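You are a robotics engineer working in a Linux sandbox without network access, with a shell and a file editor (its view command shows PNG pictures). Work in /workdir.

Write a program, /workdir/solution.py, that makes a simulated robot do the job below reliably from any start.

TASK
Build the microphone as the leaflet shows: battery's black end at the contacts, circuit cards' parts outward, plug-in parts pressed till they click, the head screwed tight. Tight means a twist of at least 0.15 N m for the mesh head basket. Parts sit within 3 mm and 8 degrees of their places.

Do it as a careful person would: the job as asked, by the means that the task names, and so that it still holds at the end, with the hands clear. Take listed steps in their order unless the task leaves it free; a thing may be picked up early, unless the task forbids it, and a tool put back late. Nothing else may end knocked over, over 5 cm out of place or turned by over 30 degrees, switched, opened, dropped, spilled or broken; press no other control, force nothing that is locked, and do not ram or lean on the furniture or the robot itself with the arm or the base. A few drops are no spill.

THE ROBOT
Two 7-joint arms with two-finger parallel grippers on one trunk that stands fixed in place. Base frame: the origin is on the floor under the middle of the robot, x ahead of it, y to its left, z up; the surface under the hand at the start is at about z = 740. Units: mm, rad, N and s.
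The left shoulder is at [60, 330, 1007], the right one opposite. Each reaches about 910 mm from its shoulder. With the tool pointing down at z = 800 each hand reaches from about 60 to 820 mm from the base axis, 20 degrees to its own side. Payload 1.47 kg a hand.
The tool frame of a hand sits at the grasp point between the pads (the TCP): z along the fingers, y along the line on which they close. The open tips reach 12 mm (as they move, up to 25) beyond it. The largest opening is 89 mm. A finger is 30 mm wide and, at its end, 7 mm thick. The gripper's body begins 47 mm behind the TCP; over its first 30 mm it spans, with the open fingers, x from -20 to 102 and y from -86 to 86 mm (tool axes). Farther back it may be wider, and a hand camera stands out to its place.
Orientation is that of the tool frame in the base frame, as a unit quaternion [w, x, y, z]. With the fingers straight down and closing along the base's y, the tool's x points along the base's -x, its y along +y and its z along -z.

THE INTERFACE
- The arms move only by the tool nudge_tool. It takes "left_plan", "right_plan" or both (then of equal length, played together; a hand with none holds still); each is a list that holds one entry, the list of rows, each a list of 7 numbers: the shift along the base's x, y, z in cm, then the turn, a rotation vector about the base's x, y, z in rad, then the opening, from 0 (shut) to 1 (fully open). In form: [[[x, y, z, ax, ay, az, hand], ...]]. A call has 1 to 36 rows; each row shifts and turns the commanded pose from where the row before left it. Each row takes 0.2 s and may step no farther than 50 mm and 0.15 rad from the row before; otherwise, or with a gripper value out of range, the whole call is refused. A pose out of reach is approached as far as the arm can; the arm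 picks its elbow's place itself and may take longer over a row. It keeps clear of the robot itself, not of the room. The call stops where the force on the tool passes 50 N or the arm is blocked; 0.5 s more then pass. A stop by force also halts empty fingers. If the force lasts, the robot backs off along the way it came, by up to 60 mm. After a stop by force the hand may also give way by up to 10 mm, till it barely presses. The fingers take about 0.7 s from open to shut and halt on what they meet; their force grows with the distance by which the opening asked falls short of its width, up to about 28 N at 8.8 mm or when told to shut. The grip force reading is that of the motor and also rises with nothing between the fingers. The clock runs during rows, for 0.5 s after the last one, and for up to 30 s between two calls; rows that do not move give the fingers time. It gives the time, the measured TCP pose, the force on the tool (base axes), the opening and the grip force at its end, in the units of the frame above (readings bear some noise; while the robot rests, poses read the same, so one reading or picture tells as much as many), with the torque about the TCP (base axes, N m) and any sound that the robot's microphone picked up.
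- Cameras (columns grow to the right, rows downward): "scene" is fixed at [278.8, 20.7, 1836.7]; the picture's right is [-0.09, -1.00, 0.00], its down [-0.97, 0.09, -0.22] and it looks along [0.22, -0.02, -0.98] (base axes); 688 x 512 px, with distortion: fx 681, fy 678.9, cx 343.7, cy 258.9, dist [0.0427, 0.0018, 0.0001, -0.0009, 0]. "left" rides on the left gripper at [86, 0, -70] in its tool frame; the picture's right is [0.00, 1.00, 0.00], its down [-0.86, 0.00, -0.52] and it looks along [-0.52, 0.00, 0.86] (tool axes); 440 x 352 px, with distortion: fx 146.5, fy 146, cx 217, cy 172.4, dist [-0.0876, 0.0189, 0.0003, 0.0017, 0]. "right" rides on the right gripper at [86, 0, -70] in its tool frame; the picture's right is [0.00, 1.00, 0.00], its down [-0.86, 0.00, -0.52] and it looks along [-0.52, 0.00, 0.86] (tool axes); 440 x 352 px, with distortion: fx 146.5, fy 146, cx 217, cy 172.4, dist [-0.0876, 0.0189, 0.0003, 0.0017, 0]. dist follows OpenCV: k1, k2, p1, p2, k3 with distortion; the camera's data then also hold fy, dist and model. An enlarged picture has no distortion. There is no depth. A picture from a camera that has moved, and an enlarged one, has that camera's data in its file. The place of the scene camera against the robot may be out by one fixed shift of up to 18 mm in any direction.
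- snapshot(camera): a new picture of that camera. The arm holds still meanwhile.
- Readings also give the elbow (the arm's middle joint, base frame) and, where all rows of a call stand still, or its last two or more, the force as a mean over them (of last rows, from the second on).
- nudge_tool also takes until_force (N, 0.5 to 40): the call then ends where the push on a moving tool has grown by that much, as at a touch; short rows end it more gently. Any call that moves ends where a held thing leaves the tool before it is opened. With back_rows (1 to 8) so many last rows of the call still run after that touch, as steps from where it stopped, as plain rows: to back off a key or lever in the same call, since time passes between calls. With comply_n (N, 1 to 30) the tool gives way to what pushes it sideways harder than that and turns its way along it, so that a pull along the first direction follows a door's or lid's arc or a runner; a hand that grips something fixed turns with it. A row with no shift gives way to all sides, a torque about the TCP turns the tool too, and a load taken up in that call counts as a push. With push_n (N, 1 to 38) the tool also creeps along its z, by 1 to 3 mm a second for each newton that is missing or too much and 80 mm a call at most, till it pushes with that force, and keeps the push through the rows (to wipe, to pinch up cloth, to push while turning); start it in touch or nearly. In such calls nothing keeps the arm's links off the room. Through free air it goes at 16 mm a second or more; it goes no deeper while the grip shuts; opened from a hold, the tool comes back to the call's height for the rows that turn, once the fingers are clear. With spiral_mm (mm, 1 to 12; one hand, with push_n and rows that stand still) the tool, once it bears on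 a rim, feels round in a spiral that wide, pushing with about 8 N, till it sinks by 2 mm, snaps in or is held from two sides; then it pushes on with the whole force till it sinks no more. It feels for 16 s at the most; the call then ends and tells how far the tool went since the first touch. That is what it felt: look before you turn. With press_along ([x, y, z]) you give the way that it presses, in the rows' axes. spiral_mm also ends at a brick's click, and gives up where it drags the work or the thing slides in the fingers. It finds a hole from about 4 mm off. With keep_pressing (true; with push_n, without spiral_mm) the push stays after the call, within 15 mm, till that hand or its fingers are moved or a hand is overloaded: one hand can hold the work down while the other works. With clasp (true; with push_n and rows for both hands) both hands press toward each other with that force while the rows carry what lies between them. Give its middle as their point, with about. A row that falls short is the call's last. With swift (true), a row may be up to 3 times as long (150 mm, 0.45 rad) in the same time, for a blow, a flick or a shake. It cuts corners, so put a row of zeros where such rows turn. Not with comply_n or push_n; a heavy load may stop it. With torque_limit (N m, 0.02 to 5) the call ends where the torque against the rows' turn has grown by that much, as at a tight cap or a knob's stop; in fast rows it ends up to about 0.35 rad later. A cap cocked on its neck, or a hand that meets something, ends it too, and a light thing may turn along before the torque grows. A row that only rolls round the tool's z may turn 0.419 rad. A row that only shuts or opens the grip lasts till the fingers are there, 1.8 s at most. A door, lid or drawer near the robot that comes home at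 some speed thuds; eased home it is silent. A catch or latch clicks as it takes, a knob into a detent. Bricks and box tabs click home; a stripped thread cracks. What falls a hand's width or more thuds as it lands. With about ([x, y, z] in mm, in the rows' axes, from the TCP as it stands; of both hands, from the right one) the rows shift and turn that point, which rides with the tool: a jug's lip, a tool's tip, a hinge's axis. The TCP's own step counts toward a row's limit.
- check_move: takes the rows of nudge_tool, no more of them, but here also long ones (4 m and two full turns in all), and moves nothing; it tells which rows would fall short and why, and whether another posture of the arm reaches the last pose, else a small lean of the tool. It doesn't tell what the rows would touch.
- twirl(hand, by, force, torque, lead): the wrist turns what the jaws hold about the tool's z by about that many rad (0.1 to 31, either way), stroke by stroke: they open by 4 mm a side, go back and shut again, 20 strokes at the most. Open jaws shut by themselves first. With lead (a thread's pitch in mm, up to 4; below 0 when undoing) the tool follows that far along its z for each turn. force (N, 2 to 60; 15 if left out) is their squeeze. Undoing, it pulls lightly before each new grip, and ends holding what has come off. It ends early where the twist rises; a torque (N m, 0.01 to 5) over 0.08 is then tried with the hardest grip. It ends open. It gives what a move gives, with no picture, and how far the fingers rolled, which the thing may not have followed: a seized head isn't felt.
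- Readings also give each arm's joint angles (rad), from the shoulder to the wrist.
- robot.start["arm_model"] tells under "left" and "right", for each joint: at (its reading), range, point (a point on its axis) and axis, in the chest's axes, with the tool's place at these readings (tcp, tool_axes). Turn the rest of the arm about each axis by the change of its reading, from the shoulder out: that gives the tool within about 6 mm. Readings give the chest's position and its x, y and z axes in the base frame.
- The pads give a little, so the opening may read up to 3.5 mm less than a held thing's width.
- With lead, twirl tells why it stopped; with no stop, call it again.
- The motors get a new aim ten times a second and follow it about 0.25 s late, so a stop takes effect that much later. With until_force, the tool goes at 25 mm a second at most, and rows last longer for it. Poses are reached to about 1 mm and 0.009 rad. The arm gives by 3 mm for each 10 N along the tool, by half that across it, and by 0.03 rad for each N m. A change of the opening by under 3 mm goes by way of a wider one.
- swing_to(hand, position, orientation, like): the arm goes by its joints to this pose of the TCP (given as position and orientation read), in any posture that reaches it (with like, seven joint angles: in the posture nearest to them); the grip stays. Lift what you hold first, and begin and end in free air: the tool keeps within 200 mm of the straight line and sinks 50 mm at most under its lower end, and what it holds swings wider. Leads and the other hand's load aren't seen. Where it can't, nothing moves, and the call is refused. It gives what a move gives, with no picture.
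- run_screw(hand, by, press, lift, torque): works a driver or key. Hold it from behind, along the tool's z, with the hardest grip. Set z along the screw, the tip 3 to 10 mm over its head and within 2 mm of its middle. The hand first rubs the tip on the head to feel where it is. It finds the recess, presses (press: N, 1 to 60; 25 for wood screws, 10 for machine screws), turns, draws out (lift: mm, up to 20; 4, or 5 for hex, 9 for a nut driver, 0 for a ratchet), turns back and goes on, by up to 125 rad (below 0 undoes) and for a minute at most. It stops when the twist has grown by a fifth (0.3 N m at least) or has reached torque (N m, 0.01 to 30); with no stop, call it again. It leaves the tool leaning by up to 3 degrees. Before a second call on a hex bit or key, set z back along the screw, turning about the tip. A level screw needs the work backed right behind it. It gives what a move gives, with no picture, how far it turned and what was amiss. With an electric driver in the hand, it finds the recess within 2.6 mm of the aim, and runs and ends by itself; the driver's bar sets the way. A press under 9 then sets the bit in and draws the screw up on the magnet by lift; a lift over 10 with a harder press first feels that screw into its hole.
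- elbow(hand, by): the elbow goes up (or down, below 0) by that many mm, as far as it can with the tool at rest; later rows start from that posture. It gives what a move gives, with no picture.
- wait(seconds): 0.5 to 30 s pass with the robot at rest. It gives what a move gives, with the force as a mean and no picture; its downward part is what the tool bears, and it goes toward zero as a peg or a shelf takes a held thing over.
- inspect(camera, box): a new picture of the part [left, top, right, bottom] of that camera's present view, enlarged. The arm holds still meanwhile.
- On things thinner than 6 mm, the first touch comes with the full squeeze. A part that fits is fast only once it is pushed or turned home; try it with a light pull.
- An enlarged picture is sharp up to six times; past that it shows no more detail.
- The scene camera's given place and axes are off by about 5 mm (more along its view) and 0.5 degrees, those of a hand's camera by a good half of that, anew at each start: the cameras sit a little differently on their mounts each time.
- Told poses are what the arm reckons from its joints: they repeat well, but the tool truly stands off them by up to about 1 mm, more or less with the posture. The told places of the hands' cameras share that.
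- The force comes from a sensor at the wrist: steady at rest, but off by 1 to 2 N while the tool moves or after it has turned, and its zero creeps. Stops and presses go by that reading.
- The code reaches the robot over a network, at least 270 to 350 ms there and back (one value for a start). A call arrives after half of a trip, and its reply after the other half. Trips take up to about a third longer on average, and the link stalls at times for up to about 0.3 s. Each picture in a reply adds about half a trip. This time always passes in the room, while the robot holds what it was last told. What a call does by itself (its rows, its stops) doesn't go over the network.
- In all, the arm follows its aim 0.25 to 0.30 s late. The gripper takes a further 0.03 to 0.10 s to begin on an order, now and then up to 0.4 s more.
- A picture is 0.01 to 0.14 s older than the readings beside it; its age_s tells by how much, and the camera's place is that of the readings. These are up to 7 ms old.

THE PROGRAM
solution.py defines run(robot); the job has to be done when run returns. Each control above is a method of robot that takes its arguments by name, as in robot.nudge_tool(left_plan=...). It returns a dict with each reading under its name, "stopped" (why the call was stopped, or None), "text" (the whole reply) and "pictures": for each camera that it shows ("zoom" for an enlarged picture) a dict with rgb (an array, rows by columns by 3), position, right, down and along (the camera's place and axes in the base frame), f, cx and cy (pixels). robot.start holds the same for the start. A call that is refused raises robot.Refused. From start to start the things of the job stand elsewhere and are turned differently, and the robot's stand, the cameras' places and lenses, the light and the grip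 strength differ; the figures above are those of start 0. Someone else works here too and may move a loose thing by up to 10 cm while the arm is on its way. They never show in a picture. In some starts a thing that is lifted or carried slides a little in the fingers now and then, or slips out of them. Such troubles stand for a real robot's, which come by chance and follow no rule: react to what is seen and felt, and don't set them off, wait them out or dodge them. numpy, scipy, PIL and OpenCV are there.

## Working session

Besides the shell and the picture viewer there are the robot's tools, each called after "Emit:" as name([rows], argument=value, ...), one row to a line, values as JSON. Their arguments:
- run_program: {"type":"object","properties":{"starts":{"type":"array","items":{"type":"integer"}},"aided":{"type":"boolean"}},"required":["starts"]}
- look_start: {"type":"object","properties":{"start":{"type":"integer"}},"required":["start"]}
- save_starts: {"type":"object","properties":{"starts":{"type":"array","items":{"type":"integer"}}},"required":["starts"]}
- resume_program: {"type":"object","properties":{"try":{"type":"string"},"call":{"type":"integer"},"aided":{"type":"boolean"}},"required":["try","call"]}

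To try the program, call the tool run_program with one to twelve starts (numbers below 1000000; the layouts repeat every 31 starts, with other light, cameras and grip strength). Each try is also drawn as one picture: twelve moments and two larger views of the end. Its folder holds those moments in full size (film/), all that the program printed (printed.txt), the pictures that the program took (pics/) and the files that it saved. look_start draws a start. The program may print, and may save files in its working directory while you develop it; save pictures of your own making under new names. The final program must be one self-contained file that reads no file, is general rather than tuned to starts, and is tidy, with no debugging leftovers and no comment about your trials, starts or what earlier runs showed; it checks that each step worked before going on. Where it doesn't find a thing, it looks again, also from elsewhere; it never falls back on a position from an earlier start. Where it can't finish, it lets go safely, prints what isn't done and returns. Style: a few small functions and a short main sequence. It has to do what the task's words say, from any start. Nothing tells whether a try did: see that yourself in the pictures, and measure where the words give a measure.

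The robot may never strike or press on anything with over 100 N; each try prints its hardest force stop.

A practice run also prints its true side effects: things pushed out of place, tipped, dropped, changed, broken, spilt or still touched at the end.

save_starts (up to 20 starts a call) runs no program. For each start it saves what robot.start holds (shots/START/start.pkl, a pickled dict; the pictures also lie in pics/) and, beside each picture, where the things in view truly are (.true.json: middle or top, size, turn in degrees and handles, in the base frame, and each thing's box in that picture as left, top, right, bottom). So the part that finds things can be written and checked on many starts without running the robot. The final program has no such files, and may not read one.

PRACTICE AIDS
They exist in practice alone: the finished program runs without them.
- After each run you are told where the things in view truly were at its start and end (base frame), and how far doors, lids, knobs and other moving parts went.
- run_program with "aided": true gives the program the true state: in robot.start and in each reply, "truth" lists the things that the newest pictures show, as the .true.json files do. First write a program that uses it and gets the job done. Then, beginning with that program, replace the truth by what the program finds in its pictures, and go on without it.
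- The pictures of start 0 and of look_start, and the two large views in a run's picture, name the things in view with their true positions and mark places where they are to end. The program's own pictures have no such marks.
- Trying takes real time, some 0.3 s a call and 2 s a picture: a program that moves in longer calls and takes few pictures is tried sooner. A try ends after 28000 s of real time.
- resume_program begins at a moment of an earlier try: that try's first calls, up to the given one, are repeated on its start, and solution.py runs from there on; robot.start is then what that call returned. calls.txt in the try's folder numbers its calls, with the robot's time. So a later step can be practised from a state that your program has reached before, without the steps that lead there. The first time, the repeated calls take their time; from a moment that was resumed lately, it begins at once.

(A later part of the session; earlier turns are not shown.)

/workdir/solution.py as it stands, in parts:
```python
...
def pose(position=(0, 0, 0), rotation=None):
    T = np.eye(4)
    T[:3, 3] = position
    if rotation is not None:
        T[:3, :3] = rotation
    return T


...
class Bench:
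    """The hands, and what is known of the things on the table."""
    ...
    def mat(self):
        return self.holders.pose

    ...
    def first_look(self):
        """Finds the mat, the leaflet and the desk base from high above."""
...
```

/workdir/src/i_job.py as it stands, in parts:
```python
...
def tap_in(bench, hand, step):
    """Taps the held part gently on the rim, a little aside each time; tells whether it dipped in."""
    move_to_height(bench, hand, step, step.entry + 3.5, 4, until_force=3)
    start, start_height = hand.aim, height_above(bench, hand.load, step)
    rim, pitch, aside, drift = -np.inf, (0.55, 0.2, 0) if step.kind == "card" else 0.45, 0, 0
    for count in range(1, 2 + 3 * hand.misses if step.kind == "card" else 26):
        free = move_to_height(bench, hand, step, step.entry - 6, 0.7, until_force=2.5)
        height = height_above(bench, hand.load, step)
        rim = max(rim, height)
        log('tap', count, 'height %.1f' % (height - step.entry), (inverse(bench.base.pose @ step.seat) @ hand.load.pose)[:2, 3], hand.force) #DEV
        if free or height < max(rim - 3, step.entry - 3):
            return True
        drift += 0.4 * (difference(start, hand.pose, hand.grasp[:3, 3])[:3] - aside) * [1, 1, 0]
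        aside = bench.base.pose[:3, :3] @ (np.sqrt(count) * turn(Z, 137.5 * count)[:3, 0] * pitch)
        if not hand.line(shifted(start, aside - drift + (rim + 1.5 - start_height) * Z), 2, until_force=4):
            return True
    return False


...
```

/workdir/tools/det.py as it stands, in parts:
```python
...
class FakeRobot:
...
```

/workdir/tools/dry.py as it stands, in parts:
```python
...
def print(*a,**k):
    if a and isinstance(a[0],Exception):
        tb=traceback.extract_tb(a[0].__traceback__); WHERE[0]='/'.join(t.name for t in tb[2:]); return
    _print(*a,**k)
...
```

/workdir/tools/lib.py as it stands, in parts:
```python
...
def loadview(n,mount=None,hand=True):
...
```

```bash
cd /workdir && sed -n 55,135p src/h_bench.py && sed -n 60,125p src/d_find.py
```

```text
    def space(self, *without, headroom=0.0):
        """The room that all other things leave free; headroom keeps the arms over things that are not known yet."""
        points = np.vstack([place(thing.pose, thing.shape.points) for thing in self.things(*without)])
        return Space(points, Floor(shifted(self.mat, headroom * Z)))

    def others(self, *without):
        return [(thing.shape, thing.pose) for thing in self.things(*without)]

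    def park(self, hand, space=None):
        if hand not in self.parked:
            hand.travel(space or self.space(), pose((190, 620 * hand.side, 1130)) @ turn(Z, 180 + 65 * hand.side) @ DOWN)
            self.parked.add(hand)

    def use(self, hand, space=None):
        """Takes the other hand out of this one's way."""
        self.park(hand.other, space)
        self.parked.discard(hand)
        return hand

    def sights(self, hand_views, point, *without):
        """Sights in which all things but these are struck out."""
        sights = [Sight(view, hand.white, point, self.mat, self.base.pose) for hand, view in hand_views]
        for sight, thing in itertools.product(sights, self.things(*without)):
            sight.cover(thing.shape.pieces[thing is self.base:], thing.pose)
        return sights

    def find_mat_and_leaflet(self, hand_views):
        for hand, view in hand_views:
            hand.white = mat_tint(view)
        sights = [Sight(view, hand.white, view.eye * [1, 1, 0] + TABLE * Z) for hand, view in hand_views]
        self.set_mat(find_mat(sights))
        self.leaflet.pose = find_leaflet(sights, self.mat)

    def find_base(self, hand_views):
        """Finds the desk base anew in overviews."""
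        plain = Thing("base")
        sights = [Sight(view, hand.white, self.mat[:3, 3], self.mat) for hand, view in hand_views]
        for sight in sights:
            sight.keep_to_table(self.mat)
            sight.cover(self.leaflet.shape.pieces, self.leaflet.pose)
        find_parts([plain], sights, Floor(self.mat))
        log('base found', plain.quality, shortpose(plain.pose)) #DEV
        if plain.quality < 0.4:
            raise Setback("the desk base is not to be seen")
        self.base.pose = shifted(plain.pose, (self.mat[2, 3] - FOOT - plain.pose[2, 3]) * Z)

    def first_look(self):
        """Finds the mat, the leaflet and the desk base from high above."""
        for number in range(len(STATIONS)):
            try:
                for hand in self.hands:
                    hand.swing(station_pose(hand, number))
                hand_views = [(hand, overview(hand)) for hand in self.hands]
                self.find_mat_and_leaflet(hand_views)
                self.find_base(hand_views)
                return hand_views
            except self.setbacks as setback:
                print(setback)
        raise Setback("the kit is not to be seen")

    def set_mat(self, T):
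        self.holders.pose = T
        for part, place_on_mat in self.in_holders.items():
            part.pose = T @ place_on_mat

    def calibrate(self, hand, first_view):
        """Finds how the hand's camera sits, from the fingers and from views of the desk base or the holders."""
        space = self.space(headroom=112)
        self.use(hand, space)
        target, middle = self.base, place(self.base.pose, TOP * Z)
        if norm((middle - hand.arm.shoulder)[:2]) > 700:
            target, middle = self.holders, place(self.mat, (-290 * hand.side * np.sign(-self.mat[1, 0]), 50, 10))
        out, views = heading(middle - hand.arm.shoulder), [first_view]
        for yaw, rise in ((90, 58), (180, 75), (270, 58)):
            level = turn(Z, out + yaw * hand.side) @ DOWN
            eye = middle + (np.cos(np.radians(rise)) * level[:3, 0] / np.sin(np.radians(rise)) + Z) * (980 - middle[2])
            tools = [turn(turn(Z, out)[:3, 1], -lean) @ level for lean in (rise // 5, 25, 40)]
            tools = np.array([shifted(T, eye - place(T, CAMERA[:3, 3])) for T in tools])
            postures, ok = hand.arm.solve(tools)
            for k in np.flatnonzero(ok & (space.gap(carried(tools, hand.balls())) > 10))[:1]:
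                hand.travel(space, tools[k], postures[k])
    ripple = np.abs(light - cv2.GaussianBlur(light, (0, 0), 1.2 * scale))
    ripple = cv2.medianBlur(np.uint8(np.minimum(ripple * 1000, 255)), int(5 * scale) | 1).astype(np.float32)
    return np.clip(ripple / (np.median(ripple) + 3) / 2 - 1, 0, 1)


def paint_maps(tint, woven, on_mat, on_base):
    """How much each pixel speaks for each paint, in per cent, and where it shows each kind of bare ground."""
    odds = np.array([paint_odds(tint, paint) * (0.05 + 6 * woven if paint == "mesh" else 1) + 5 for paint in PAINTS])
    odds[LAYER["bleached table"], on_mat] = 5
    ground = np.where(on_base, odds[LAYER["slate"]], (odds[:3].sum(axis=0) - 15) * (1 - 0.98 * woven) + 5)
    top = odds.max(axis=0)
    evidence = np.maximum(np.tanh(np.log(odds / ground) / 3) - 0.7 * np.tanh(np.log(top / odds) / 6), -1)
    evidence[LAYER["mesh"]] = np.maximum(evidence[LAYER["mesh"]], -0.2)
    return 100 * evidence, (odds[:3] == top) & (top > 100)


def edge_map(view, radians, scale):
    """How clear an edge with this normal lies near each pixel, from 0 to 1."""
    c, s = np.float32([np.cos(radians), np.sin(radians)])
    bands = zip(*[np.array_split(slope, 8) for slope in view.slopes])
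    strength = np.vstack([np.maximum(norm(c * x + s * y) - norm(c * y - s * x), 0) for x, y in bands]) / view.faint
    clarity = cv2.blur(strength ** 2 / (strength ** 2 + 2), (3, 3))
    return cv2.GaussianBlur(cv2.dilate(clarity, np.ones((int(scale) | 1,) * 2)), (0, 0), 0.6 * scale)


def large_patches(mask):
    """The pixels (column, row) of a mask's large patches."""
    mask = cv2.morphologyEx(mask.astype(np.uint8), cv2.MORPH_OPEN, np.ones((15, 15)))
    _, labels, stats, _ = cv2.connectedComponentsWithStats(mask)
    return np.argwhere((mask > 0) & (stats[labels, cv2.CC_STAT_AREA] > 20000))[:, ::-1]


class Sight:
    """What each pixel of a view tells, in per cent, for each paint and for edges of eight directions."""

    def __init__(self, view, white, point, mat=None, base=None):
        self.view, scale = view, view.scale(point)
        tint = tints(cv2.GaussianBlur(view.rgb, (0, 0), 1.2)) - white
        for paint in ("mat", "table", "slate"):
            mean = np.array(PAINTS[paint][0])
            alike = norm(tint[..., 1:] - mean[1:]) < 0.04
            if alike.mean() > 0.08:
                tint[..., 0] -= np.median(tint[alike, 0]) - mean[0] - 0.1
                break
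        woven, self.free = weave(view, scale), np.ones(tint.shape[:2], bool)
        on_mat, on_base = [~self.free if T is None else view.mask(place(T, SHAPES[kind].pieces[0].corners))
                           for kind, T in (("mat", mat), ("base", base))]
        self.maps, self.bare = np.zeros((len(PAINTS) + 8, *woven.shape), np.int8), np.zeros((3, *woven.shape), bool)
        for rows in (slice(first, first + 64) for first in range(0, len(tint), 64)):
            self.maps[:len(PAINTS), rows], self.bare[:, rows] = paint_maps(tint[rows], woven[rows], on_mat[rows], on_base[rows])
        for k in range(8):
            self.maps[len(PAINTS) + k] = 100 * edge_map(view, k * np.pi / 8, scale) - 35
        self.free[[0, -1]] = self.free[:, [0, -1]] = False
        for shape, T in view.blockers:
            self.cover(shape.pieces, T)

    def cover(self, pieces, T):
        """Strikes out the pixels that these pieces account for."""
        for piece in pieces:
            self.free &= ~self.view.mask(place(T, piece.corners), 1.0)

    def keep_to_table(self, mat):
        """Strikes out what lies beyond both the mat's surroundings and the table, as far as it shows."""
        bare = self.view.on_level(large_patches(np.any(self.bare, axis=0))[::7], TABLE)
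        self.free &= self.view.mask(np.vstack([bare, place(mat, box(MAT[0] + 30, MAT[1] + 90, -MAT[2], 0))]))
```

```bash
cd /workdir && sed -i 's/range(1, 2 + 3 \* hand.misses if step.kind == "card" else 26)/range(1, 5 + 2 * hand.misses if step.kind == "card" else 26)/' src/i_job.py && sed -n 620,710p src/i_job.py && ./build.sh && grep -n "log(\|DEV\|dumpview\|truth\|CALLS\|open(" solution.py | grep -v "np.log(" ; wc -l solution.py; python3 -m pyflakes solution.py 2>&1 | head; free -m; ps aux --sort=-rss | head -8 | cut -c1-200
```

```text
        tight = firm = False
        for _ in range(30):
            idle = hand.torque
            if firm:
                tight, firm = tighten(hand, stroke, twist), False
            else:
                hand.grip(45)
                firm = not hand.glide([stroke(degrees) for degrees in range(8, 121, 8)], torque_limit=0.13) or twist() > 0.12
            log('stroke', 'twist %.3f' % twist(), hand.force, hand.opening, hand.stopped[:70]) #DEV
            gripped, start = hand.opening > 46, shifted(start, np.clip(0.08 * hand.force, -0.6, 0.6) * [1, 1, 0])
            hand.grip(stand.opening)
            if tight or not gripped or not hand.line(start):
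                break
        hand.line(backed(hand.aim, 65), 12)
        if not tight:
            raise Setback("the basket is not tight yet")
    check_seat(bench, hand, basket, step, 3.5)
    return True


# ---------------------------------------------------------------- the job

TRIES = 40  # for each step of the leaflet


def persist(bench, action, *arguments):
    """Repeats an action, whatever goes wrong in between, till it gives a result."""
    for _ in range(TRIES):
        try:
            result = action(bench, *arguments)
            if result:
                return result
        except bench.setbacks as setback:
            print(setback)
            log('SETBACK', setback) #DEV
    raise Setback("giving up")


def prepare(bench):
    """Gets to know the bench and the cameras."""
    if bench.base.pose is None:
        bench.uncalibrated = sorted(bench.first_look(), key=lambda pair: norm(pair[0].arm.shoulder - bench.base.centre))
    while bench.uncalibrated:
        bench.calibrate(*bench.uncalibrated[-1])
        bench.uncalibrated.pop()
    bench.survey()
    return bench.surveys > 1 or all(part.pose is not None for part in bench.loose)


def advance(bench, step):
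    """Does the next thing toward a step of the leaflet; gives the part once it sits in its place."""
    loaded = [hand for hand in bench.hands if hand.load]
    if step.clicks and bench.clicked:
        return leave_snapped(bench, loaded, step)
    if bench.stale:
        return bench.survey()
    return deliver(bench, loaded[0], step) if loaded else fetch(bench, step)


def build(bench, step):
    part = persist(bench, advance, step)
    if step.kind == "basket":
        persist(bench, screw_tight, part, step)
    bench.build_in(part, bench.true_seat(step))


def withdraw(bench):
    """Lays down what is still held and takes the hands out of the way."""
    for hand in bench.hands:
        if hand.load:
            put_away(bench, hand)
        bench.park(hand)
    return True


def run(robot):
    bench, steps = Bench(robot), list(STEPS)
    with contextlib.suppress(Setback):
        persist(bench, prepare)
        while steps:
            build(bench, steps[0])
            steps.pop(0)
    with contextlib.suppress(Setback):
        if bench.base.pose is not None:
            persist(bench, withdraw)
    undone = bench.faults + [step.kind for step in steps]
    print("Not done: " + ", ".join(undone) if undone else "The microphone is built.")
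2521 solution.py
python3.13: No module named pyflakes
               total        used        free      shared  buff/cache   available
Mem:            3984         404        3213          13         637        3580
Swap:              0           0           0
USER       PID %CPU %MEM    VSZ   RSS TTY      STAT START   TIME COMMAND
root         1  0.4  0.3  67420 15532 ?        S<Ll Dec22   5:47 /process_api --firecracker-init --addr 0.0.0.0:2024 --max-ws-buffer-size 32768 --block-local-connections --log-vsock-port 5002 --contro
agent     1062  0.0  0.1   7112  4228 ?        R    20:51   0:00 ps aux --sort=-rss
agent      445  0.0  0.0   6092  3556 ?        Ss   Dec22   0:01 bash /dev/fd/3
agent     1064  0.0  0.0   7696  3348 ?        S    20:51   0:00 cut -c1-200
agent     1047  0.0  0.0   6092  3304 ?        S    20:51   0:00 bash /dev/fd/3
agent     1063  0.0  0.0   7696  3248 ?        S    20:51   0:00 head -8
```

```bash
cd /workdir && ls; ls tries 2>/dev/null | tail -30; cat /tmp/t30.py | head -60
```

```text
__pycache__
build.sh
dev
log.txt
pics
runs
shots
solution.py
src
start0
tools
view
worlds
__name__='x'
exec(open('/workdir/tools/det.py').read())
b,hv=detect('runs/036_start30',None,1)
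for p in b.loose: print(p.kind, None if p.pose is None else p.centre.round())
```

```bash
cd /workdir && cat tools/det.py | head -70; cat > /tmp/undef.py <<'E'
import symtable, builtins, ast, sys
src=open('/workdir/solution.py').read()
top=symtable.symtable(src,'s','exec')
defined={s.get_name() for s in top.get_symbols() if s.is_assigned() or s.is_imported() or s.is_namespace()}
used=set()
def walk(t):
    for s in t.get_symbols():
        if s.is_referenced() and (s.is_global() or t is top):
            used.add(s.get_name())
            if s.get_name() not in defined and not hasattr(builtins,s.get_name()): print('undefined',s.get_name(),t.get_name())
    for c in t.get_children(): walk(c)
walk(top)
print('unused',defined-used)
E
python3 /tmp/undef.py; sed -n 1,25p solution.py
```

```text
exec(open('/workdir/tools/surv.py').read())
os.chdir('/tmp'); exec(open('/workdir/dev/rec.py').read()); os.chdir('/workdir')
def log(*a): print(*a,flush=True)
def dumpview(*a,**k): pass
class FakeRobot:
    Refused=RuntimeError
    def __init__(s,n): s.start=pickle.load(open(f'/workdir/shots/{n}/start.pkl','rb'))
def alltruth(n):
    th={}
    for c in ['scene','left','right']:
        for t in json.load(open(f'/workdir/shots/{n}/pics/000_{c}.true.json'))['things']: th[(t['name'],tuple(t['centre']))]=t
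    TRUTH.clear()
    for t in th.values(): TRUTH.setdefault(t['name'],[]).append(t)
def detect(run,show=None,which=1):
    t0=time.time(); n=int(run.split('start')[1])%31; b=Bench(FakeRobot(n%20)); alltruth(n) if n<20 else TRUTH.clear()
    name=lambda h:(sorted(glob.glob(f'{run}/over_{h}_*.pkl'),key=lambda f:int(f.split('_')[-1][:-4])) or [f'{run}/{h}.pkl']*2)[which][:-4]
    hv=[(h,loadview(name(h.name))) for h in b.hands]
    for h,v in hv: h.white=mat_tint(v)
    S=[Sight(v,h.white,np.array([600,0,749])) for h,v in hv]
    b.set_mat(find_mat(S)); b.leaflet.pose=find_leaflet(S,b.mat)
    L=log; globals()['log']=lambda *a:L(n,*a,'%.0fs'%(time.time()-t0)) if a[0]=='survey' else 0
    b.find_base(hv); b.read_overviews(hv); globals()['log']=L
    if show:
        items=b.others()+[(SHAPES['mat'],b.mat)]
        ims=[overlay(v,items,1,gamma=.7) for h,v in hv]; cv2.imwrite(show,cv2.resize(np.hstack(ims)[...,::-1],None,fx=.7,fy=.7,interpolation=cv2.INTER_AREA))
    return b,hv
if __name__=='__main__':
    for a in sys.argv[1:]: detect('runs/'+a,f'view/d{a}.png')
unused {'run'}
"""Builds the studio microphone kit in the leaflet's order.

The parts are found by fitting their shapes to the pictures, picked with the grip that has most
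room, and set in by feel. Lengths are in mm; a pose is a 4 x 4 matrix in the robot's base frame.
"""
import contextlib
import copy
import functools
import itertools
import re
from collections import namedtuple

import cv2
import numpy as np
from scipy.linalg import block_diag
from scipy.optimize import linprog
from scipy.spatial import ConvexHull, cKDTree
from scipy.spatial.transform import Rotation

X, Y, Z = np.eye(3)


# ---------------------------------------------------------------- poses

def pose(position=(0, 0, 0), rotation=None):
```

```bash
cd /workdir && cat > /tmp/t31.py <<'E'
__name__='x'
exec(open('/workdir/tools/det.py').read())
run='runs/036_start30'; b=Bench(FakeRobot(10))
name=lambda h:(sorted(glob.glob(f'{run}/over_{h}_*.pkl'),key=lambda f:int(f.split('_')[-1][:-4])))[1][:-4]
views={h.name:loadview(name(h.name)) for h in b.hands}
globals()['overview']=lambda h:views[h.name]
for h in b.hands: h.swing=lambda *a,**k:None
t=time.time(); hv=b.first_look(); print(time.time()-t, b.mat[:3,3], b.base.pose[:3,3], b.leaflet.pose[:3,3])
import resource; print(resource.getrusage(resource.RUSAGE_SELF).ru_maxrss/1e3)
E
timeout 100 python3 /tmp/t31.py; rm -rf /tmp/src_040; cp -r src /tmp/src_040; cp solution.py /tmp/solution_040.py
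```

```text
base found 0.8279492804757799 (639.6,7.3,747.8) yaw 3.5 z(-0.003,0.002,1.00)
10.443708896636963 [629.59  -9.16 749.16] [639.58   7.29 748.16] [ 875.69 -113.34  740.18]
421.576
```

Emit:
run_program(starts=[155,158,159,166,167,172,179])

```text
start 155: the program ran to its end; ended at 1521 s after 715 calls; force stops 0; side effects: none; picture: runs/040_start155/film.png
truly, at the start (base frame, mm): microphone desk base middle [500.0, -10.0, 768.0], turned -90.0 degrees; rubber damping ring middle [308.0, 77.0, 754.0], turned 61.0 degrees; preamp circuit card middle [581.0, 250.0, 780.0], turned -90.0 degrees; preamp circuit card middle [581.0, 325.0, 780.0], turned -90.0 degrees; microphone body tube middle [644.0, 73.0, 785.0], turned -28.0 degrees; brass trim ring middle [485.0, -195.0, 765.0], turned -90.0 degrees; nine volt battery middle [343.0, 239.0, 758.0], turned -82.0 degrees; microphone frame middle [473.0, 184.0, 771.0], turned -78.0 degrees; capsule deck middle [504.0, 329.0, 758.0], turned -23.0 degrees; capsule saddle middle [643.0, 302.0, 761.0], turned 135.0 degrees; microphone capsule middle [349.0, 0.0, 754.0], turned -88.0 degrees; mesh head basket middle [625.0, -208.0, 785.0], turned 132.0 degrees; battery cover middle [308.0, 369.0, 759.0], turned -52.0 degrees; gain knob middle [386.0, 154.0, 758.0], turned -176.0 degrees; mute button cap middle [297.0, 0.0, 747.0], turned -103.0 degrees; pop filter middle [545.0, -330.0, 850.0], turned -90.0 degrees
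truly, at the end (base frame, mm): microphone desk base middle [500.0, -10.0, 768.0], turned -90.0 degrees; rubber damping ring middle [541.0, -10.0, 780.0], turned -31.0 degrees; preamp circuit card middle [533.0, -10.0, 844.0], turned -90.0 degrees; preamp circuit card middle [548.0, -11.0, 844.0], turned 90.0 degrees; microphone body tube middle [541.0, -10.0, 843.0], turned 158.0 degrees; brass trim ring middle [541.0, -10.0, 887.0], turned 29.0 degrees; nine volt battery middle [475.0, 56.0, 782.0], turned -89.0 degrees; microphone frame middle [540.0, -10.0, 831.0], turned 90.0 degrees; capsule deck middle [540.0, -10.0, 889.0], turned -90.0 degrees; capsule saddle middle [540.0, -10.0, 898.0], turned 90.0 degrees; microphone capsule middle [540.0, -10.0, 923.0], turned 90.0 degrees; mesh head basket middle [540.0, -10.0, 928.0], turned 49.0 degrees; battery cover middle [475.0, 56.0, 784.0], turned 90.0 degrees; gain knob middle [452.0, -76.0, 785.0], turned 80.0 degrees; mute button cap middle [505.0, -76.0, 783.0], turned -1.0 degrees; pop filter middle [455.0, -10.0, 874.0], turned -93.0 degrees
The microphone is built.

start 158: the program ran to its end; ended at 1502 s after 759 calls; force stops 0; side effects: none; picture: runs/040_start158/film.png
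truly, at the start (base frame, mm): microphone desk base middle [664.0, -19.0, 768.0], turned -70.0 degrees; rubber damping ring middle [457.0, 103.0, 753.0], turned 122.0 degrees; preamp circuit card middle [731.0, 250.0, 780.0], turned -90.0 degrees; preamp circuit card middle [731.0, 325.0, 780.0], turned -90.0 degrees; microphone body tube middle [441.0, 312.0, 776.0], turned 70.0 degrees; brass trim ring middle [635.0, -195.0, 765.0], turned -90.0 degrees; nine volt battery middle [623.0, 296.0, 758.0], turned -65.0 degrees; microphone frame middle [659.0, 220.0, 805.0], turned -53.0 degrees; capsule deck middle [671.0, 481.0, 749.0], turned -122.0 degrees; capsule saddle middle [768.0, 133.0, 761.0], turned 11.0 degrees; microphone capsule middle [757.0, 212.0, 754.0], turned -98.0 degrees; mesh head basket middle [493.0, -32.0, 785.0], turned 5.0 degrees; battery cover middle [500.0, 220.0, 760.0], turned 45.0 degrees; gain knob middle [493.0, -163.0, 758.0], turned -175.0 degrees; mute button cap middle [512.0, -292.0, 756.0], turned 122.0 degrees; pop filter middle [695.0, -330.0, 850.0], turned -90.0 degrees
truly, at the end (base frame, mm): microphone desk base middle [664.0, -19.0, 768.0], turned -70.0 degrees; rubber damping ring middle [701.0, -5.0, 780.0], turned -128.0 degrees; preamp circuit card middle [694.0, -8.0, 844.0], turned -70.0 degrees; preamp circuit card middle [709.0, -3.0, 844.0], turned 110.0 degrees; microphone body tube middle [702.0, -6.0, 843.0], turned -45.0 degrees; brass trim ring middle [702.0, -5.0, 887.0], turned 20.0 degrees; nine volt battery middle [618.0, 35.0, 782.0], turned -70.0 degrees; microphone frame middle [702.0, -5.0, 831.0], turned -70.0 degrees; capsule deck middle [702.0, -5.0, 889.0], turned 110.0 degrees; capsule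 saddle middle [702.0, -5.0, 898.0], turned -70.0 degrees; mesh head basket middle [702.0, -5.0, 928.0], turned -77.0 degrees; battery cover middle [618.0, 35.0, 784.0], turned 110.0 degrees; gain knob middle [641.0, -97.0, 785.0], turned -70.0 degrees; mute button cap middle [691.0, -79.0, 783.0], turned -160.0 degrees; pop filter middle [622.0, -34.0, 874.0], turned -73.0 degrees
the battery cover is not where it was seen
The microphone is built.

start 159: the program ran to its end; ended at 1552 s after 794 calls; force stops 0; side effects: none; picture: runs/040_start159/film.png
truly, at the start (base frame, mm): microphone desk base middle [550.0, -60.0, 768.0], turned -90.0 degrees; rubber damping ring middle [681.0, 29.0, 756.0], turned -124.0 degrees; preamp circuit card middle [631.0, 200.0, 780.0], turned -90.0 degrees; preamp circuit card middle [631.0, 275.0, 780.0], turned -90.0 degrees; microphone body tube middle [389.0, 312.0, 785.0], turned -124.0 degrees; brass trim ring middle [535.0, -245.0, 765.0], turned -90.0 degrees; nine volt battery middle [576.0, 158.0, 758.0], turned -166.0 degrees; microphone frame middle [343.0, 207.0, 796.0], turned -172.0 degrees; capsule deck middle [384.0, 79.0, 758.0], turned -15.0 degrees; capsule saddle middle [643.0, 316.0, 761.0], turned 25.0 degrees; microphone capsule middle [680.0, 205.0, 754.0], turned 137.0 degrees; mesh head basket middle [452.0, -258.0, 785.0], turned -107.0 degrees; battery cover middle [426.0, 167.0, 760.0], turned 129.0 degrees; gain knob middle [331.0, -155.0, 749.0], turned 116.0 degrees; mute button cap middle [532.0, -448.0, 756.0], turned 123.0 degrees; pop filter middle [595.0, -380.0, 850.0], turned -90.0 degrees
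truly, at the end (base frame, mm): microphone desk base middle [551.0, -60.0, 768.0], turned -90.0 degrees; rubber damping ring middle [591.0, -61.0, 780.0], turned -124.0 degrees; preamp circuit card middle [583.0, -61.0, 844.0], turned -90.0 degrees; preamp circuit card middle [598.0, -61.0, 844.0], turned 90.0 degrees; microphone body tube middle [591.0, -61.0, 843.0], turned -79.0 degrees; brass trim ring middle [590.0, -61.0, 887.0], turned -149.0 degrees; nine volt battery middle [526.0, 6.0, 782.0], turned -91.0 degrees; microphone frame middle [591.0, -61.0, 831.0], turned -90.0 degrees; capsule deck middle [591.0, -61.0, 889.0], turned 90.0 degrees; mesh head basket middle [591.0, -61.0, 928.0], turned 31.0 degrees; battery cover middle [526.0, 6.0, 784.0], turned 90.0 degrees; gain knob middle [502.0, -126.0, 785.0], turned 12.0 degrees; mute button cap middle [555.0, -126.0, 783.0], turned -1.0 degrees; pop filter middle [506.0, -60.0, 874.0], turned -93.0 degrees
the fingers did not close on the mute cap
the mute cap is not where it was seen
The microphone is built.

start 166: the program ran to its end; ended at 1598 s after 733 calls; force stops 0; side effects: none; picture: runs/040_start166/film.png
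truly, at the start (base frame, mm): microphone desk base middle [644.0, -162.0, 768.0], turned -90.0 degrees; rubber damping ring middle [445.0, -224.0, 752.0], turned 56.0 degrees; preamp circuit card middle [727.0, 98.0, 780.0], turned -90.0 degrees; preamp circuit card middle [728.0, 173.0, 780.0], turned -90.0 degrees; microphone body tube middle [830.0, -210.0, 764.0], turned -82.0 degrees; brass trim ring middle [628.0, -346.0, 765.0], turned -90.0 degrees; nine volt battery middle [669.0, 134.0, 758.0], turned 132.0 degrees; microphone frame middle [654.0, 99.0, 772.0], turned -132.0 degrees; capsule deck middle [509.0, 136.0, 758.0], turned 156.0 degrees; capsule saddle middle [485.0, 229.0, 761.0], turned 159.0 degrees; microphone capsule middle [786.0, 74.0, 754.0], turned 145.0 degrees; mesh head basket middle [543.0, -314.0, 785.0], turned 167.0 degrees; battery cover middle [551.0, 256.0, 760.0], turned -59.0 degrees; gain knob middle [491.0, -160.0, 758.0], turned 97.0 degrees; mute button cap middle [566.0, -399.0, 756.0], turned -21.0 degrees; pop filter middle [687.0, -482.0, 850.0], turned -90.0 degrees
truly, at the end (base frame, mm): microphone desk base middle [645.0, -162.0, 768.0], turned -90.0 degrees; rubber damping ring middle [685.0, -162.0, 780.0], turned 11.0 degrees; preamp circuit card middle [677.0, -162.0, 844.0], turned -91.0 degrees; preamp circuit card middle [692.0, -162.0, 844.0], turned 90.0 degrees; microphone body tube middle [685.0, -162.0, 843.0], turned 153.0 degrees; brass trim ring middle [685.0, -162.0, 887.0], turned 149.0 degrees; nine volt battery middle [620.0, -96.0, 782.0], turned -91.0 degrees; microphone frame middle [685.0, -162.0, 831.0], turned 89.0 degrees; capsule deck middle [685.0, -162.0, 889.0], turned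 89.0 degrees; capsule saddle middle [685.0, -162.0, 898.0], turned -91.0 degrees; microphone capsule middle [685.0, -162.0, 923.0], turned 90.0 degrees; mesh head basket middle [685.0, -162.0, 928.0], turned -71.0 degrees; battery cover middle [620.0, -96.0, 784.0], turned 89.0 degrees; gain knob middle [596.0, -227.0, 785.0], turned -113.0 degrees; mute button cap middle [649.0, -228.0, 783.0], turned -1.0 degrees; pop filter middle [600.0, -161.0, 874.0], turned -91.0 degrees
The microphone is built.

start 167: the program ran to its end; ended at 1437 s after 737 calls; force stops 0; side effects: none; picture: runs/040_start167/film.png
truly, at the start (base frame, mm): microphone desk base middle [600.0, -10.0, 768.0], turned -90.0 degrees; rubber damping ring middle [755.0, 231.0, 753.0], turned 62.0 degrees; preamp circuit card middle [681.0, 250.0, 780.0], turned -90.0 degrees; preamp circuit card middle [681.0, 325.0, 780.0], turned -90.0 degrees; microphone body tube middle [797.0, 81.0, 763.0], turned 94.0 degrees; brass trim ring middle [585.0, -195.0, 765.0], turned -90.0 degrees; nine volt battery middle [385.0, 251.0, 749.0], turned -177.0 degrees; microphone frame middle [461.0, 309.0, 805.0], turned -162.0 degrees; capsule deck middle [643.0, 387.0, 758.0], turned -73.0 degrees; capsule saddle middle [623.0, 298.0, 761.0], turned -135.0 degrees; microphone capsule middle [525.0, 385.0, 754.0], turned -123.0 degrees; mesh head basket middle [444.0, -278.0, 785.0], turned -79.0 degrees; battery cover middle [497.0, 152.0, 760.0], turned -122.0 degrees; gain knob middle [467.0, 25.0, 758.0], turned -49.0 degrees; mute button cap middle [739.0, -298.0, 756.0], turned 163.0 degrees; pop filter middle [645.0, -330.0, 850.0], turned -90.0 degrees
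truly, at the end (base frame, mm): microphone desk base middle [600.0, -10.0, 768.0], turned -90.0 degrees; rubber damping ring middle [641.0, -10.0, 780.0], turned -16.0 degrees; preamp circuit card middle [633.0, -10.0, 844.0], turned -89.0 degrees; preamp circuit card middle [648.0, -9.0, 844.0], turned 91.0 degrees; microphone body tube middle [640.0, -10.0, 843.0], turned -126.0 degrees; brass trim ring middle [641.0, -9.0, 887.0], turned 16.0 degrees; nine volt battery middle [576.0, 56.0, 782.0], turned -90.0 degrees; microphone frame middle [640.0, -10.0, 831.0], turned 90.0 degrees; capsule deck middle [640.0, -10.0, 889.0], turned -89.0 degrees; capsule saddle middle [640.0, -10.0, 898.0], turned -89.0 degrees; microphone capsule middle [640.0, -10.0, 923.0], turned 91.0 degrees; mesh head basket middle [640.0, -10.0, 928.0], turned 30.0 degrees; battery cover middle [575.0, 56.0, 784.0], turned -90.0 degrees; gain knob middle [552.0, -76.0, 785.0], turned -109.0 degrees; mute button cap middle [605.0, -76.0, 783.0], turned 180.0 degrees; pop filter middle [555.0, -10.0, 874.0], turned -89.0 degrees
The microphone is built.

start 172: the program ran to its end; ended at 1646 s after 809 calls; force stops 0; side effects: none; picture: runs/040_start172/film.png
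truly, at the start (base frame, mm): microphone desk base middle [487.0, -130.0, 768.0], turned -5.0 degrees; rubber damping ring middle [422.0, 203.0, 756.0], turned 41.0 degrees; preamp circuit card middle [681.0, 150.0, 780.0], turned -90.0 degrees; preamp circuit card middle [681.0, 225.0, 780.0], turned -90.0 degrees; microphone body tube middle [679.0, -142.0, 785.0], turned -6.0 degrees; brass trim ring middle [585.0, -295.0, 765.0], turned -90.0 degrees; nine volt battery middle [417.0, 125.0, 758.0], turned 26.0 degrees; microphone frame middle [719.0, 79.0, 805.0], turned -78.0 degrees; capsule deck middle [661.0, 311.0, 758.0], turned -76.0 degrees; capsule saddle middle [524.0, 331.0, 753.0], turned 5.0 degrees; microphone capsule middle [615.0, 220.0, 754.0], turned 145.0 degrees; mesh head basket middle [510.0, -397.0, 785.0], turned 20.0 degrees; battery cover middle [429.0, 11.0, 760.0], turned -127.0 degrees; gain knob middle [645.0, 36.0, 758.0], turned 103.0 degrees; mute button cap middle [770.0, -395.0, 749.0], turned 32.0 degrees; pop filter middle [645.0, -430.0, 850.0], turned -90.0 degrees
truly, at the end (base frame, mm): microphone desk base middle [487.0, -130.0, 768.0], turned -5.0 degrees; rubber damping ring middle [491.0, -90.0, 780.0], turned 43.0 degrees; preamp circuit card middle [490.0, -98.0, 844.0], turned -7.0 degrees; preamp circuit card middle [491.0, -83.0, 844.0], turned 174.0 degrees; microphone body tube middle [490.0, -90.0, 843.0], turned -133.0 degrees; brass trim ring middle [491.0, -90.0, 887.0], turned -48.0 degrees; nine volt battery middle [420.0, -150.0, 782.0], turned -4.0 degrees; microphone frame middle [490.0, -90.0, 831.0], turned -5.0 degrees; capsule deck middle [490.0, -90.0, 889.0], turned 175.0 degrees;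 capsule saddle middle [490.0, -90.0, 898.0], turned -5.0 degrees; microphone capsule middle [490.0, -90.0, 923.0], turned -5.0 degrees; mesh head basket middle [490.0, -90.0, 928.0], turned -162.0 degrees; battery cover middle [419.0, -150.0, 784.0], turned 175.0 degrees; gain knob middle [549.0, -183.0, 785.0], turned 172.0 degrees; mute button cap middle [553.0, -131.0, 783.0], turned 86.0 degrees; pop filter middle [483.0, -175.0, 874.0], turned -7.0 degrees
the basket slipped out of the fingers
The microphone is built.

start 179: the program ran to its end; ended at 1453 s after 763 calls; force stops 0; side effects: none; picture: runs/040_start179/film.png
truly, at the start (base frame, mm): microphone desk base middle [630.0, -171.0, 768.0], turned 117.0 degrees; rubber damping ring middle [411.0, -8.0, 756.0], turned -116.0 degrees; preamp circuit card middle [669.0, 93.0, 780.0], turned -90.0 degrees; preamp circuit card middle [669.0, 168.0, 780.0], turned -90.0 degrees; microphone body tube middle [557.0, 310.0, 776.0], turned -40.0 degrees; brass trim ring middle [572.0, -352.0, 765.0], turned -90.0 degrees; nine volt battery middle [415.0, 68.0, 758.0], turned 142.0 degrees; microphone frame middle [591.0, 150.0, 805.0], turned -33.0 degrees; capsule deck middle [736.0, 196.0, 758.0], turned 65.0 degrees; capsule saddle middle [474.0, 191.0, 761.0], turned 123.0 degrees; microphone capsule middle [413.0, 197.0, 754.0], turned -54.0 degrees; mesh head basket middle [574.0, -520.0, 785.0], turned -6.0 degrees; battery cover middle [453.0, -217.0, 760.0], turned -37.0 degrees; gain knob middle [434.0, -426.0, 758.0], turned -16.0 degrees; mute button cap middle [669.0, -447.0, 756.0], turned 146.0 degrees; pop filter middle [632.0, -487.0, 850.0], turned -90.0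 degrees
truly, at the end (base frame, mm): microphone desk base middle [629.0, -172.0, 768.0], turned 117.0 degrees; rubber damping ring middle [594.0, -190.0, 780.0], turned 150.0 degrees; preamp circuit card middle [601.0, -187.0, 844.0], turned 117.0 degrees; preamp circuit card middle [587.0, -194.0, 844.0], turned -63.0 degrees; microphone body tube middle [594.0, -190.0, 843.0], turned 168.0 degrees; brass trim ring middle [594.0, -190.0, 887.0], turned -153.0 degrees; nine volt battery middle [682.0, -219.0, 782.0], turned 117.0 degrees; microphone frame middle [594.0, -190.0, 831.0], turned -63.0 degrees; capsule deck middle [594.0, -190.0, 889.0], turned -63.0 degrees; capsule saddle middle [594.0, -190.0, 898.0], turned -63.0 degrees; microphone capsule middle [594.0, -190.0, 923.0], turned 116.0 degrees; mesh head basket middle [594.0, -190.0, 928.0], turned -119.0 degrees; battery cover middle [682.0, -219.0, 784.0], turned -63.0 degrees; gain knob middle [642.0, -91.0, 785.0], turned 41.0 degrees; mute button cap middle [595.0, -115.0, 783.0], turned -154.0 degrees; pop filter middle [669.0, -151.0, 874.0], turned 118.0 degrees
the basket is not where it was seen
The microphone is built.
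```

View /workdir/runs/040_start159/film.png

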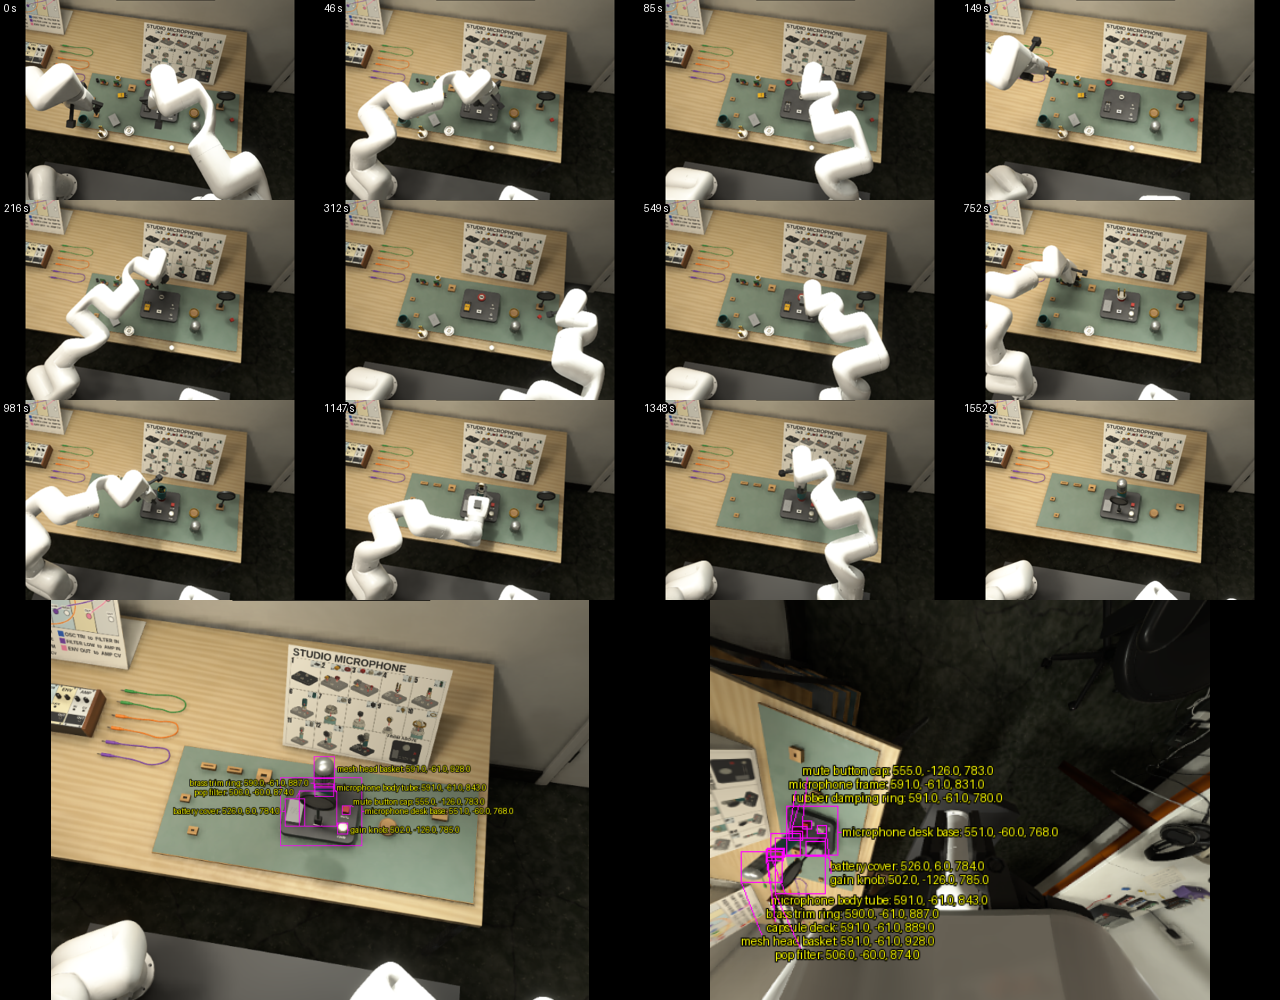

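```bash
cd /workdir; ls runs/040_start159 runs/040_start159/film; for s in 155 158 159 166 167 172 179; do echo $s; grep -ci click runs/040_start$s/calls.txt; done; tail -5 runs/040_start159/calls.txt | cut -c1-300; cmp solution.py /tmp/solution_040.py
```

```text
runs/040_start159:
calls.txt
film
film.png
pics
printed.txt
solution.py

runs/040_start159/film:
00_0s.png
01_46s.png
02_85s.png
03_149s.png
04_216s.png
05_312s.png
06_549s.png
07_752s.png
08_981s.png
09_1147s.png
10_1348s.png
11_1552s.png
155
0
158
0
159
0
166
0
167
0
172
0
179
0
790 1537.3 s nudge_tool
791 1538.9 s nudge_tool
792 1541.0 s nudge_tool
793 1550.5 s nudge_tool
794 1551.9 s nudge_tool
```

Emit:
run_program(starts=[168,157,185])

```text
start 168: the program ran to its end; ended at 2179 s after 1017 calls; force stops 0; side effects: none; picture: runs/041_start168/film.png
truly, at the start (base frame, mm): microphone desk base middle [732.0, -149.0, 767.0], turned -178.0 degrees; rubber damping ring middle [482.0, -70.0, 756.0], turned -70.0 degrees; preamp circuit card middle [731.0, 100.0, 780.0], turned -90.0 degrees; preamp circuit card middle [731.0, 175.0, 780.0], turned -90.0 degrees; microphone body tube middle [839.0, 263.0, 763.0], turned -72.0 degrees; brass trim ring middle [635.0, -345.0, 765.0], turned -90.0 degrees; nine volt battery middle [555.0, 11.0, 758.0], turned -79.0 degrees; microphone frame middle [577.0, -211.0, 805.0], turned 135.0 degrees; capsule deck middle [704.0, 242.0, 758.0], turned 155.0 degrees; capsule saddle middle [585.0, 164.0, 761.0], turned 162.0 degrees; microphone capsule middle [461.0, -165.0, 752.0], turned 175.0 degrees; mesh head basket middle [676.0, -570.0, 785.0], turned 103.0 degrees; battery cover middle [568.0, 336.0, 751.0], turned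 74.0 degrees; gain knob middle [515.0, -400.0, 758.0], turned 25.0 degrees; mute button cap middle [606.0, -31.0, 756.0], turned -7.0 degrees; pop filter middle [695.0, -480.0, 850.0], turned -90.0 degrees
truly, at the end (base frame, mm): microphone desk base middle [736.0, -150.0, 767.0], turned -178.0 degrees; rubber damping ring middle [738.0, -191.0, 778.0], turned -128.0 degrees; preamp circuit card middle [739.0, -182.0, 842.0], turned -177.0 degrees; preamp circuit card middle [739.0, -198.0, 842.0], turned 3.0 degrees; microphone body tube middle [739.0, -190.0, 841.0], turned 95.0 degrees; brass trim ring middle [740.0, -189.0, 886.0], turned -72.0 degrees; nine volt battery middle [801.0, -123.0, 778.0], turned -178.0 degrees; microphone frame middle [739.0, -190.0, 829.0], turned -178.0 degrees; capsule deck middle [740.0, -190.0, 887.0], turned -178.0 degrees; capsule saddle middle [740.0, -190.0, 896.0], turned -178.0 degrees; microphone capsule middle [741.0, -190.0, 922.0], turned -176.0 degrees; mesh head basket middle [741.0, -190.0, 926.0], turned 67.0 degrees; battery cover middle [801.0, -123.0, 781.0], turned 2.0 degrees; gain knob middle [668.0, -105.0, 785.0], turned -108.0 degrees; mute button cap middle [670.0, -158.0, 783.0], turned -178.0 degrees; pop filter middle [737.0, -105.0, 873.0], turned 179.0 degrees
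the left hand did not get through: out of reach
the left hand did not get through: out of reach
the left hand did not get through: out of reach
the capsule does not go in
the capsule does not go in
the capsule does not go in
the capsule does not go in
the right hand did not get to its place: 
The microphone is built.

start 157: the program ran to its end; ended at 1860 s after 890 calls; force stops 0; side effects: none; picture: runs/041_start157/film.png
truly, at the start (base frame, mm): microphone desk base middle [626.0, -28.0, 768.0], turned 73.0 degrees; rubber damping ring middle [390.0, 306.0, 747.0], turned 131.0 degrees; preamp circuit card middle [681.0, 250.0, 780.0], turned -90.0 degrees; preamp circuit card middle [681.0, 325.0, 780.0], turned -90.0 degrees; microphone body tube middle [616.0, 272.0, 785.0], turned 17.0 degrees; brass trim ring middle [585.0, -195.0, 765.0], turned -90.0 degrees; nine volt battery middle [490.0, 186.0, 758.0], turned 173.0 degrees; microphone frame middle [843.0, 217.0, 762.0], turned -82.0 degrees; capsule deck middle [631.0, 348.0, 758.0], turned 85.0 degrees; capsule saddle middle [483.0, 393.0, 761.0], turned 7.0 degrees; microphone capsule middle [481.0, 15.0, 754.0], turned -68.0 degrees; mesh head basket middle [784.0, -200.0, 766.0], turned -95.0 degrees; battery cover middle [729.0, 359.0, 760.0], turned -14.0 degrees; gain knob middle [773.0, -110.0, 749.0], turned 88.0 degrees; mute button cap middle [556.0, -350.0, 756.0], turned -142.0 degrees; pop filter middle [645.0, -330.0, 850.0], turned -90.0 degrees
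truly, at the end (base frame, mm): microphone desk base middle [626.0, -28.0, 768.0], turned 73.0 degrees; rubber damping ring middle [588.0, -16.0, 780.0], turned -6.0 degrees; preamp circuit card middle [595.0, -18.0, 844.0], turned 73.0 degrees; preamp circuit card middle [581.0, -14.0, 844.0], turned -106.0 degrees; microphone body tube middle [588.0, -16.0, 843.0], turned -30.0 degrees; brass trim ring middle [589.0, -16.0, 887.0], turned -1.0 degrees; nine volt battery middle [631.0, -98.0, 782.0], turned 73.0 degrees; microphone frame middle [588.0, -16.0, 831.0], turned -107.0 degrees; capsule deck middle [588.0, -16.0, 889.0], turned 73.0 degrees; capsule saddle middle [588.0, -16.0, 898.0], turned -107.0 degrees; microphone capsule middle [588.0, -16.0, 923.0], turned 73.0 degrees; mesh head basket middle [588.0, -16.0, 928.0], turned 91.0 degrees; battery cover middle [631.0, -98.0, 784.0], turned -107.0 degrees; gain knob middle [692.0, 21.0, 785.0], turned 56.0 degrees; mute button cap middle [641.0, 37.0, 783.0], turned 73.0 degrees; pop filter middle [669.0, -41.0, 874.0], turned -107.0 degrees
the fingers did not close on the saddle
the saddle is not where it was seen
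the saddle does not go in
the basket slipped out of the fingers
The microphone is built.

start 185: the program ran to its end; ended at 1499 s after 717 calls; force stops 0; side effects: none; picture: runs/041_start185/film.png
truly, at the start (base frame, mm): microphone desk base middle [639.0, 8.0, 768.0], turned 4.0 degrees; rubber damping ring middle [442.0, -132.0, 747.0], turned -106.0 degrees; preamp circuit card middle [731.0, 250.0, 780.0], turned -90.0 degrees; preamp circuit card middle [731.0, 325.0, 780.0], turned -90.0 degrees; microphone body tube middle [846.0, 155.0, 763.0], turned 87.0 degrees; brass trim ring middle [635.0, -195.0, 765.0], turned -90.0 degrees; nine volt battery middle [503.0, 207.0, 758.0], turned -115.0 degrees; microphone frame middle [691.0, 400.0, 805.0], turned -102.0 degrees; capsule deck middle [605.0, 404.0, 758.0], turned 149.0 degrees; capsule saddle middle [760.0, 285.0, 761.0], turned 36.0 degrees; microphone capsule middle [541.0, 384.0, 754.0], turned 68.0 degrees; mesh head basket middle [485.0, -255.0, 785.0], turned 93.0 degrees; battery cover middle [450.0, -33.0, 757.0], turned -148.0 degrees; gain knob middle [788.0, -52.0, 758.0], turned -142.0 degrees; mute button cap middle [568.0, -339.0, 756.0], turned 17.0 degrees; pop filter middle [695.0, -330.0, 850.0], turned -90.0 degrees
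truly, at the end (base frame, mm): microphone desk base middle [639.0, 8.0, 768.0], turned 3.0 degrees; rubber damping ring middle [638.0, 48.0, 780.0], turned -134.0 degrees; preamp circuit card middle [637.0, 41.0, 844.0], turned 4.0 degrees; preamp circuit card middle [636.0, 56.0, 844.0], turned -176.0 degrees; microphone body tube middle [637.0, 48.0, 843.0], turned 115.0 degrees; brass trim ring middle [637.0, 49.0, 887.0], turned -87.0 degrees; nine volt battery middle [575.0, -21.0, 782.0], turned 3.0 degrees; microphone frame middle [637.0, 48.0, 831.0], turned -176.0 degrees; capsule deck middle [637.0, 48.0, 889.0], turned -176.0 degrees; capsule saddle middle [637.0, 48.0, 898.0], turned 4.0 degrees; microphone capsule middle [637.0, 48.0, 923.0], turned 3.0 degrees; mesh head basket middle [637.0, 48.0, 928.0], turned 177.0 degrees; battery cover middle [575.0, -21.0, 784.0], turned -176.0 degrees; gain knob middle [708.0, -36.0, 785.0], turned 146.0 degrees; mute button cap middle [705.0, 17.0, 783.0], turned 94.0 degrees; pop filter middle [642.0, -37.0, 874.0], turned 6.0 degrees
the battery is not where it was seen
The microphone is built.
```

```bash
cd /workdir; ls runs/040_start159/pics | grep png | tail -45 | tr '\n' ' '; echo; ls runs/040_start158/pics | grep png | tail -45 | tr '\n' ' '
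```

```text
654_zoom.png 655_zoom.png 656_zoom.png 674_zoom.png 676_zoom.png 683_zoom.png 685_zoom.png 686_zoom.png 688_zoom.png 689_zoom.png 691_zoom.png 692_zoom.png 693_zoom.png 705_zoom.png 706_zoom.png 709_zoom.png 711_zoom.png 718_zoom.png 719_zoom.png 722_zoom.png 723_zoom.png 725_zoom.png 726_zoom.png 729_zoom.png 730_zoom.png 731_zoom.png 732_zoom.png 740_zoom.png 741_zoom.png 744_zoom.png 746_zoom.png 799_zoom.png 800_zoom.png 803_zoom.png 805_zoom.png 812_zoom.png 813_zoom.png 817_zoom.png 818_zoom.png 820_zoom.png 821_zoom.png 824_zoom.png 825_zoom.png 826_zoom.png 827_zoom.png 
635_zoom.png 636_zoom.png 652_zoom.png 654_zoom.png 661_zoom.png 663_zoom.png 664_zoom.png 666_zoom.png 667_zoom.png 669_zoom.png 670_zoom.png 671_zoom.png 684_zoom.png 685_zoom.png 688_zoom.png 690_zoom.png 698_zoom.png 699_zoom.png 701_zoom.png 702_zoom.png 704_zoom.png 705_zoom.png 707_zoom.png 708_zoom.png 709_zoom.png 710_zoom.png 719_zoom.png 720_zoom.png 723_zoom.png 725_zoom.png 776_zoom.png 777_zoom.png 780_zoom.png 782_zoom.png 789_zoom.png 790_zoom.png 792_zoom.png 793_zoom.png 795_zoom.png 796_zoom.png 798_zoom.png 799_zoom.png 800_zoom.png 801_zoom.png 802_zoom.png 
```

```bash
cd /workdir && cmp solution.py /tmp/solution_040.py && cmp solution.py runs/041_start185/solution.py && echo same && timeout 60 python3 - <<'E'
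import cv2, numpy as np
rows=[]
for s,ns in ((159,(711,740,741,744,746)),(158,(690,719,720,723,725))):
    ims=[]
    for n in ns:
        im=cv2.imread(f'runs/040_start{s}/pics/{n}_zoom.png'); im=cv2.resize(im,(380,320),interpolation=cv2.INTER_AREA)
        cv2.putText(im,f'{s}:{n}',(5,20),0,.6,(0,255,255),2); ims.append(im)
    rows.append(np.hstack(ims))
cv2.imwrite('view/hidden_040.png',np.vstack(rows))
E
```

```text
same
```

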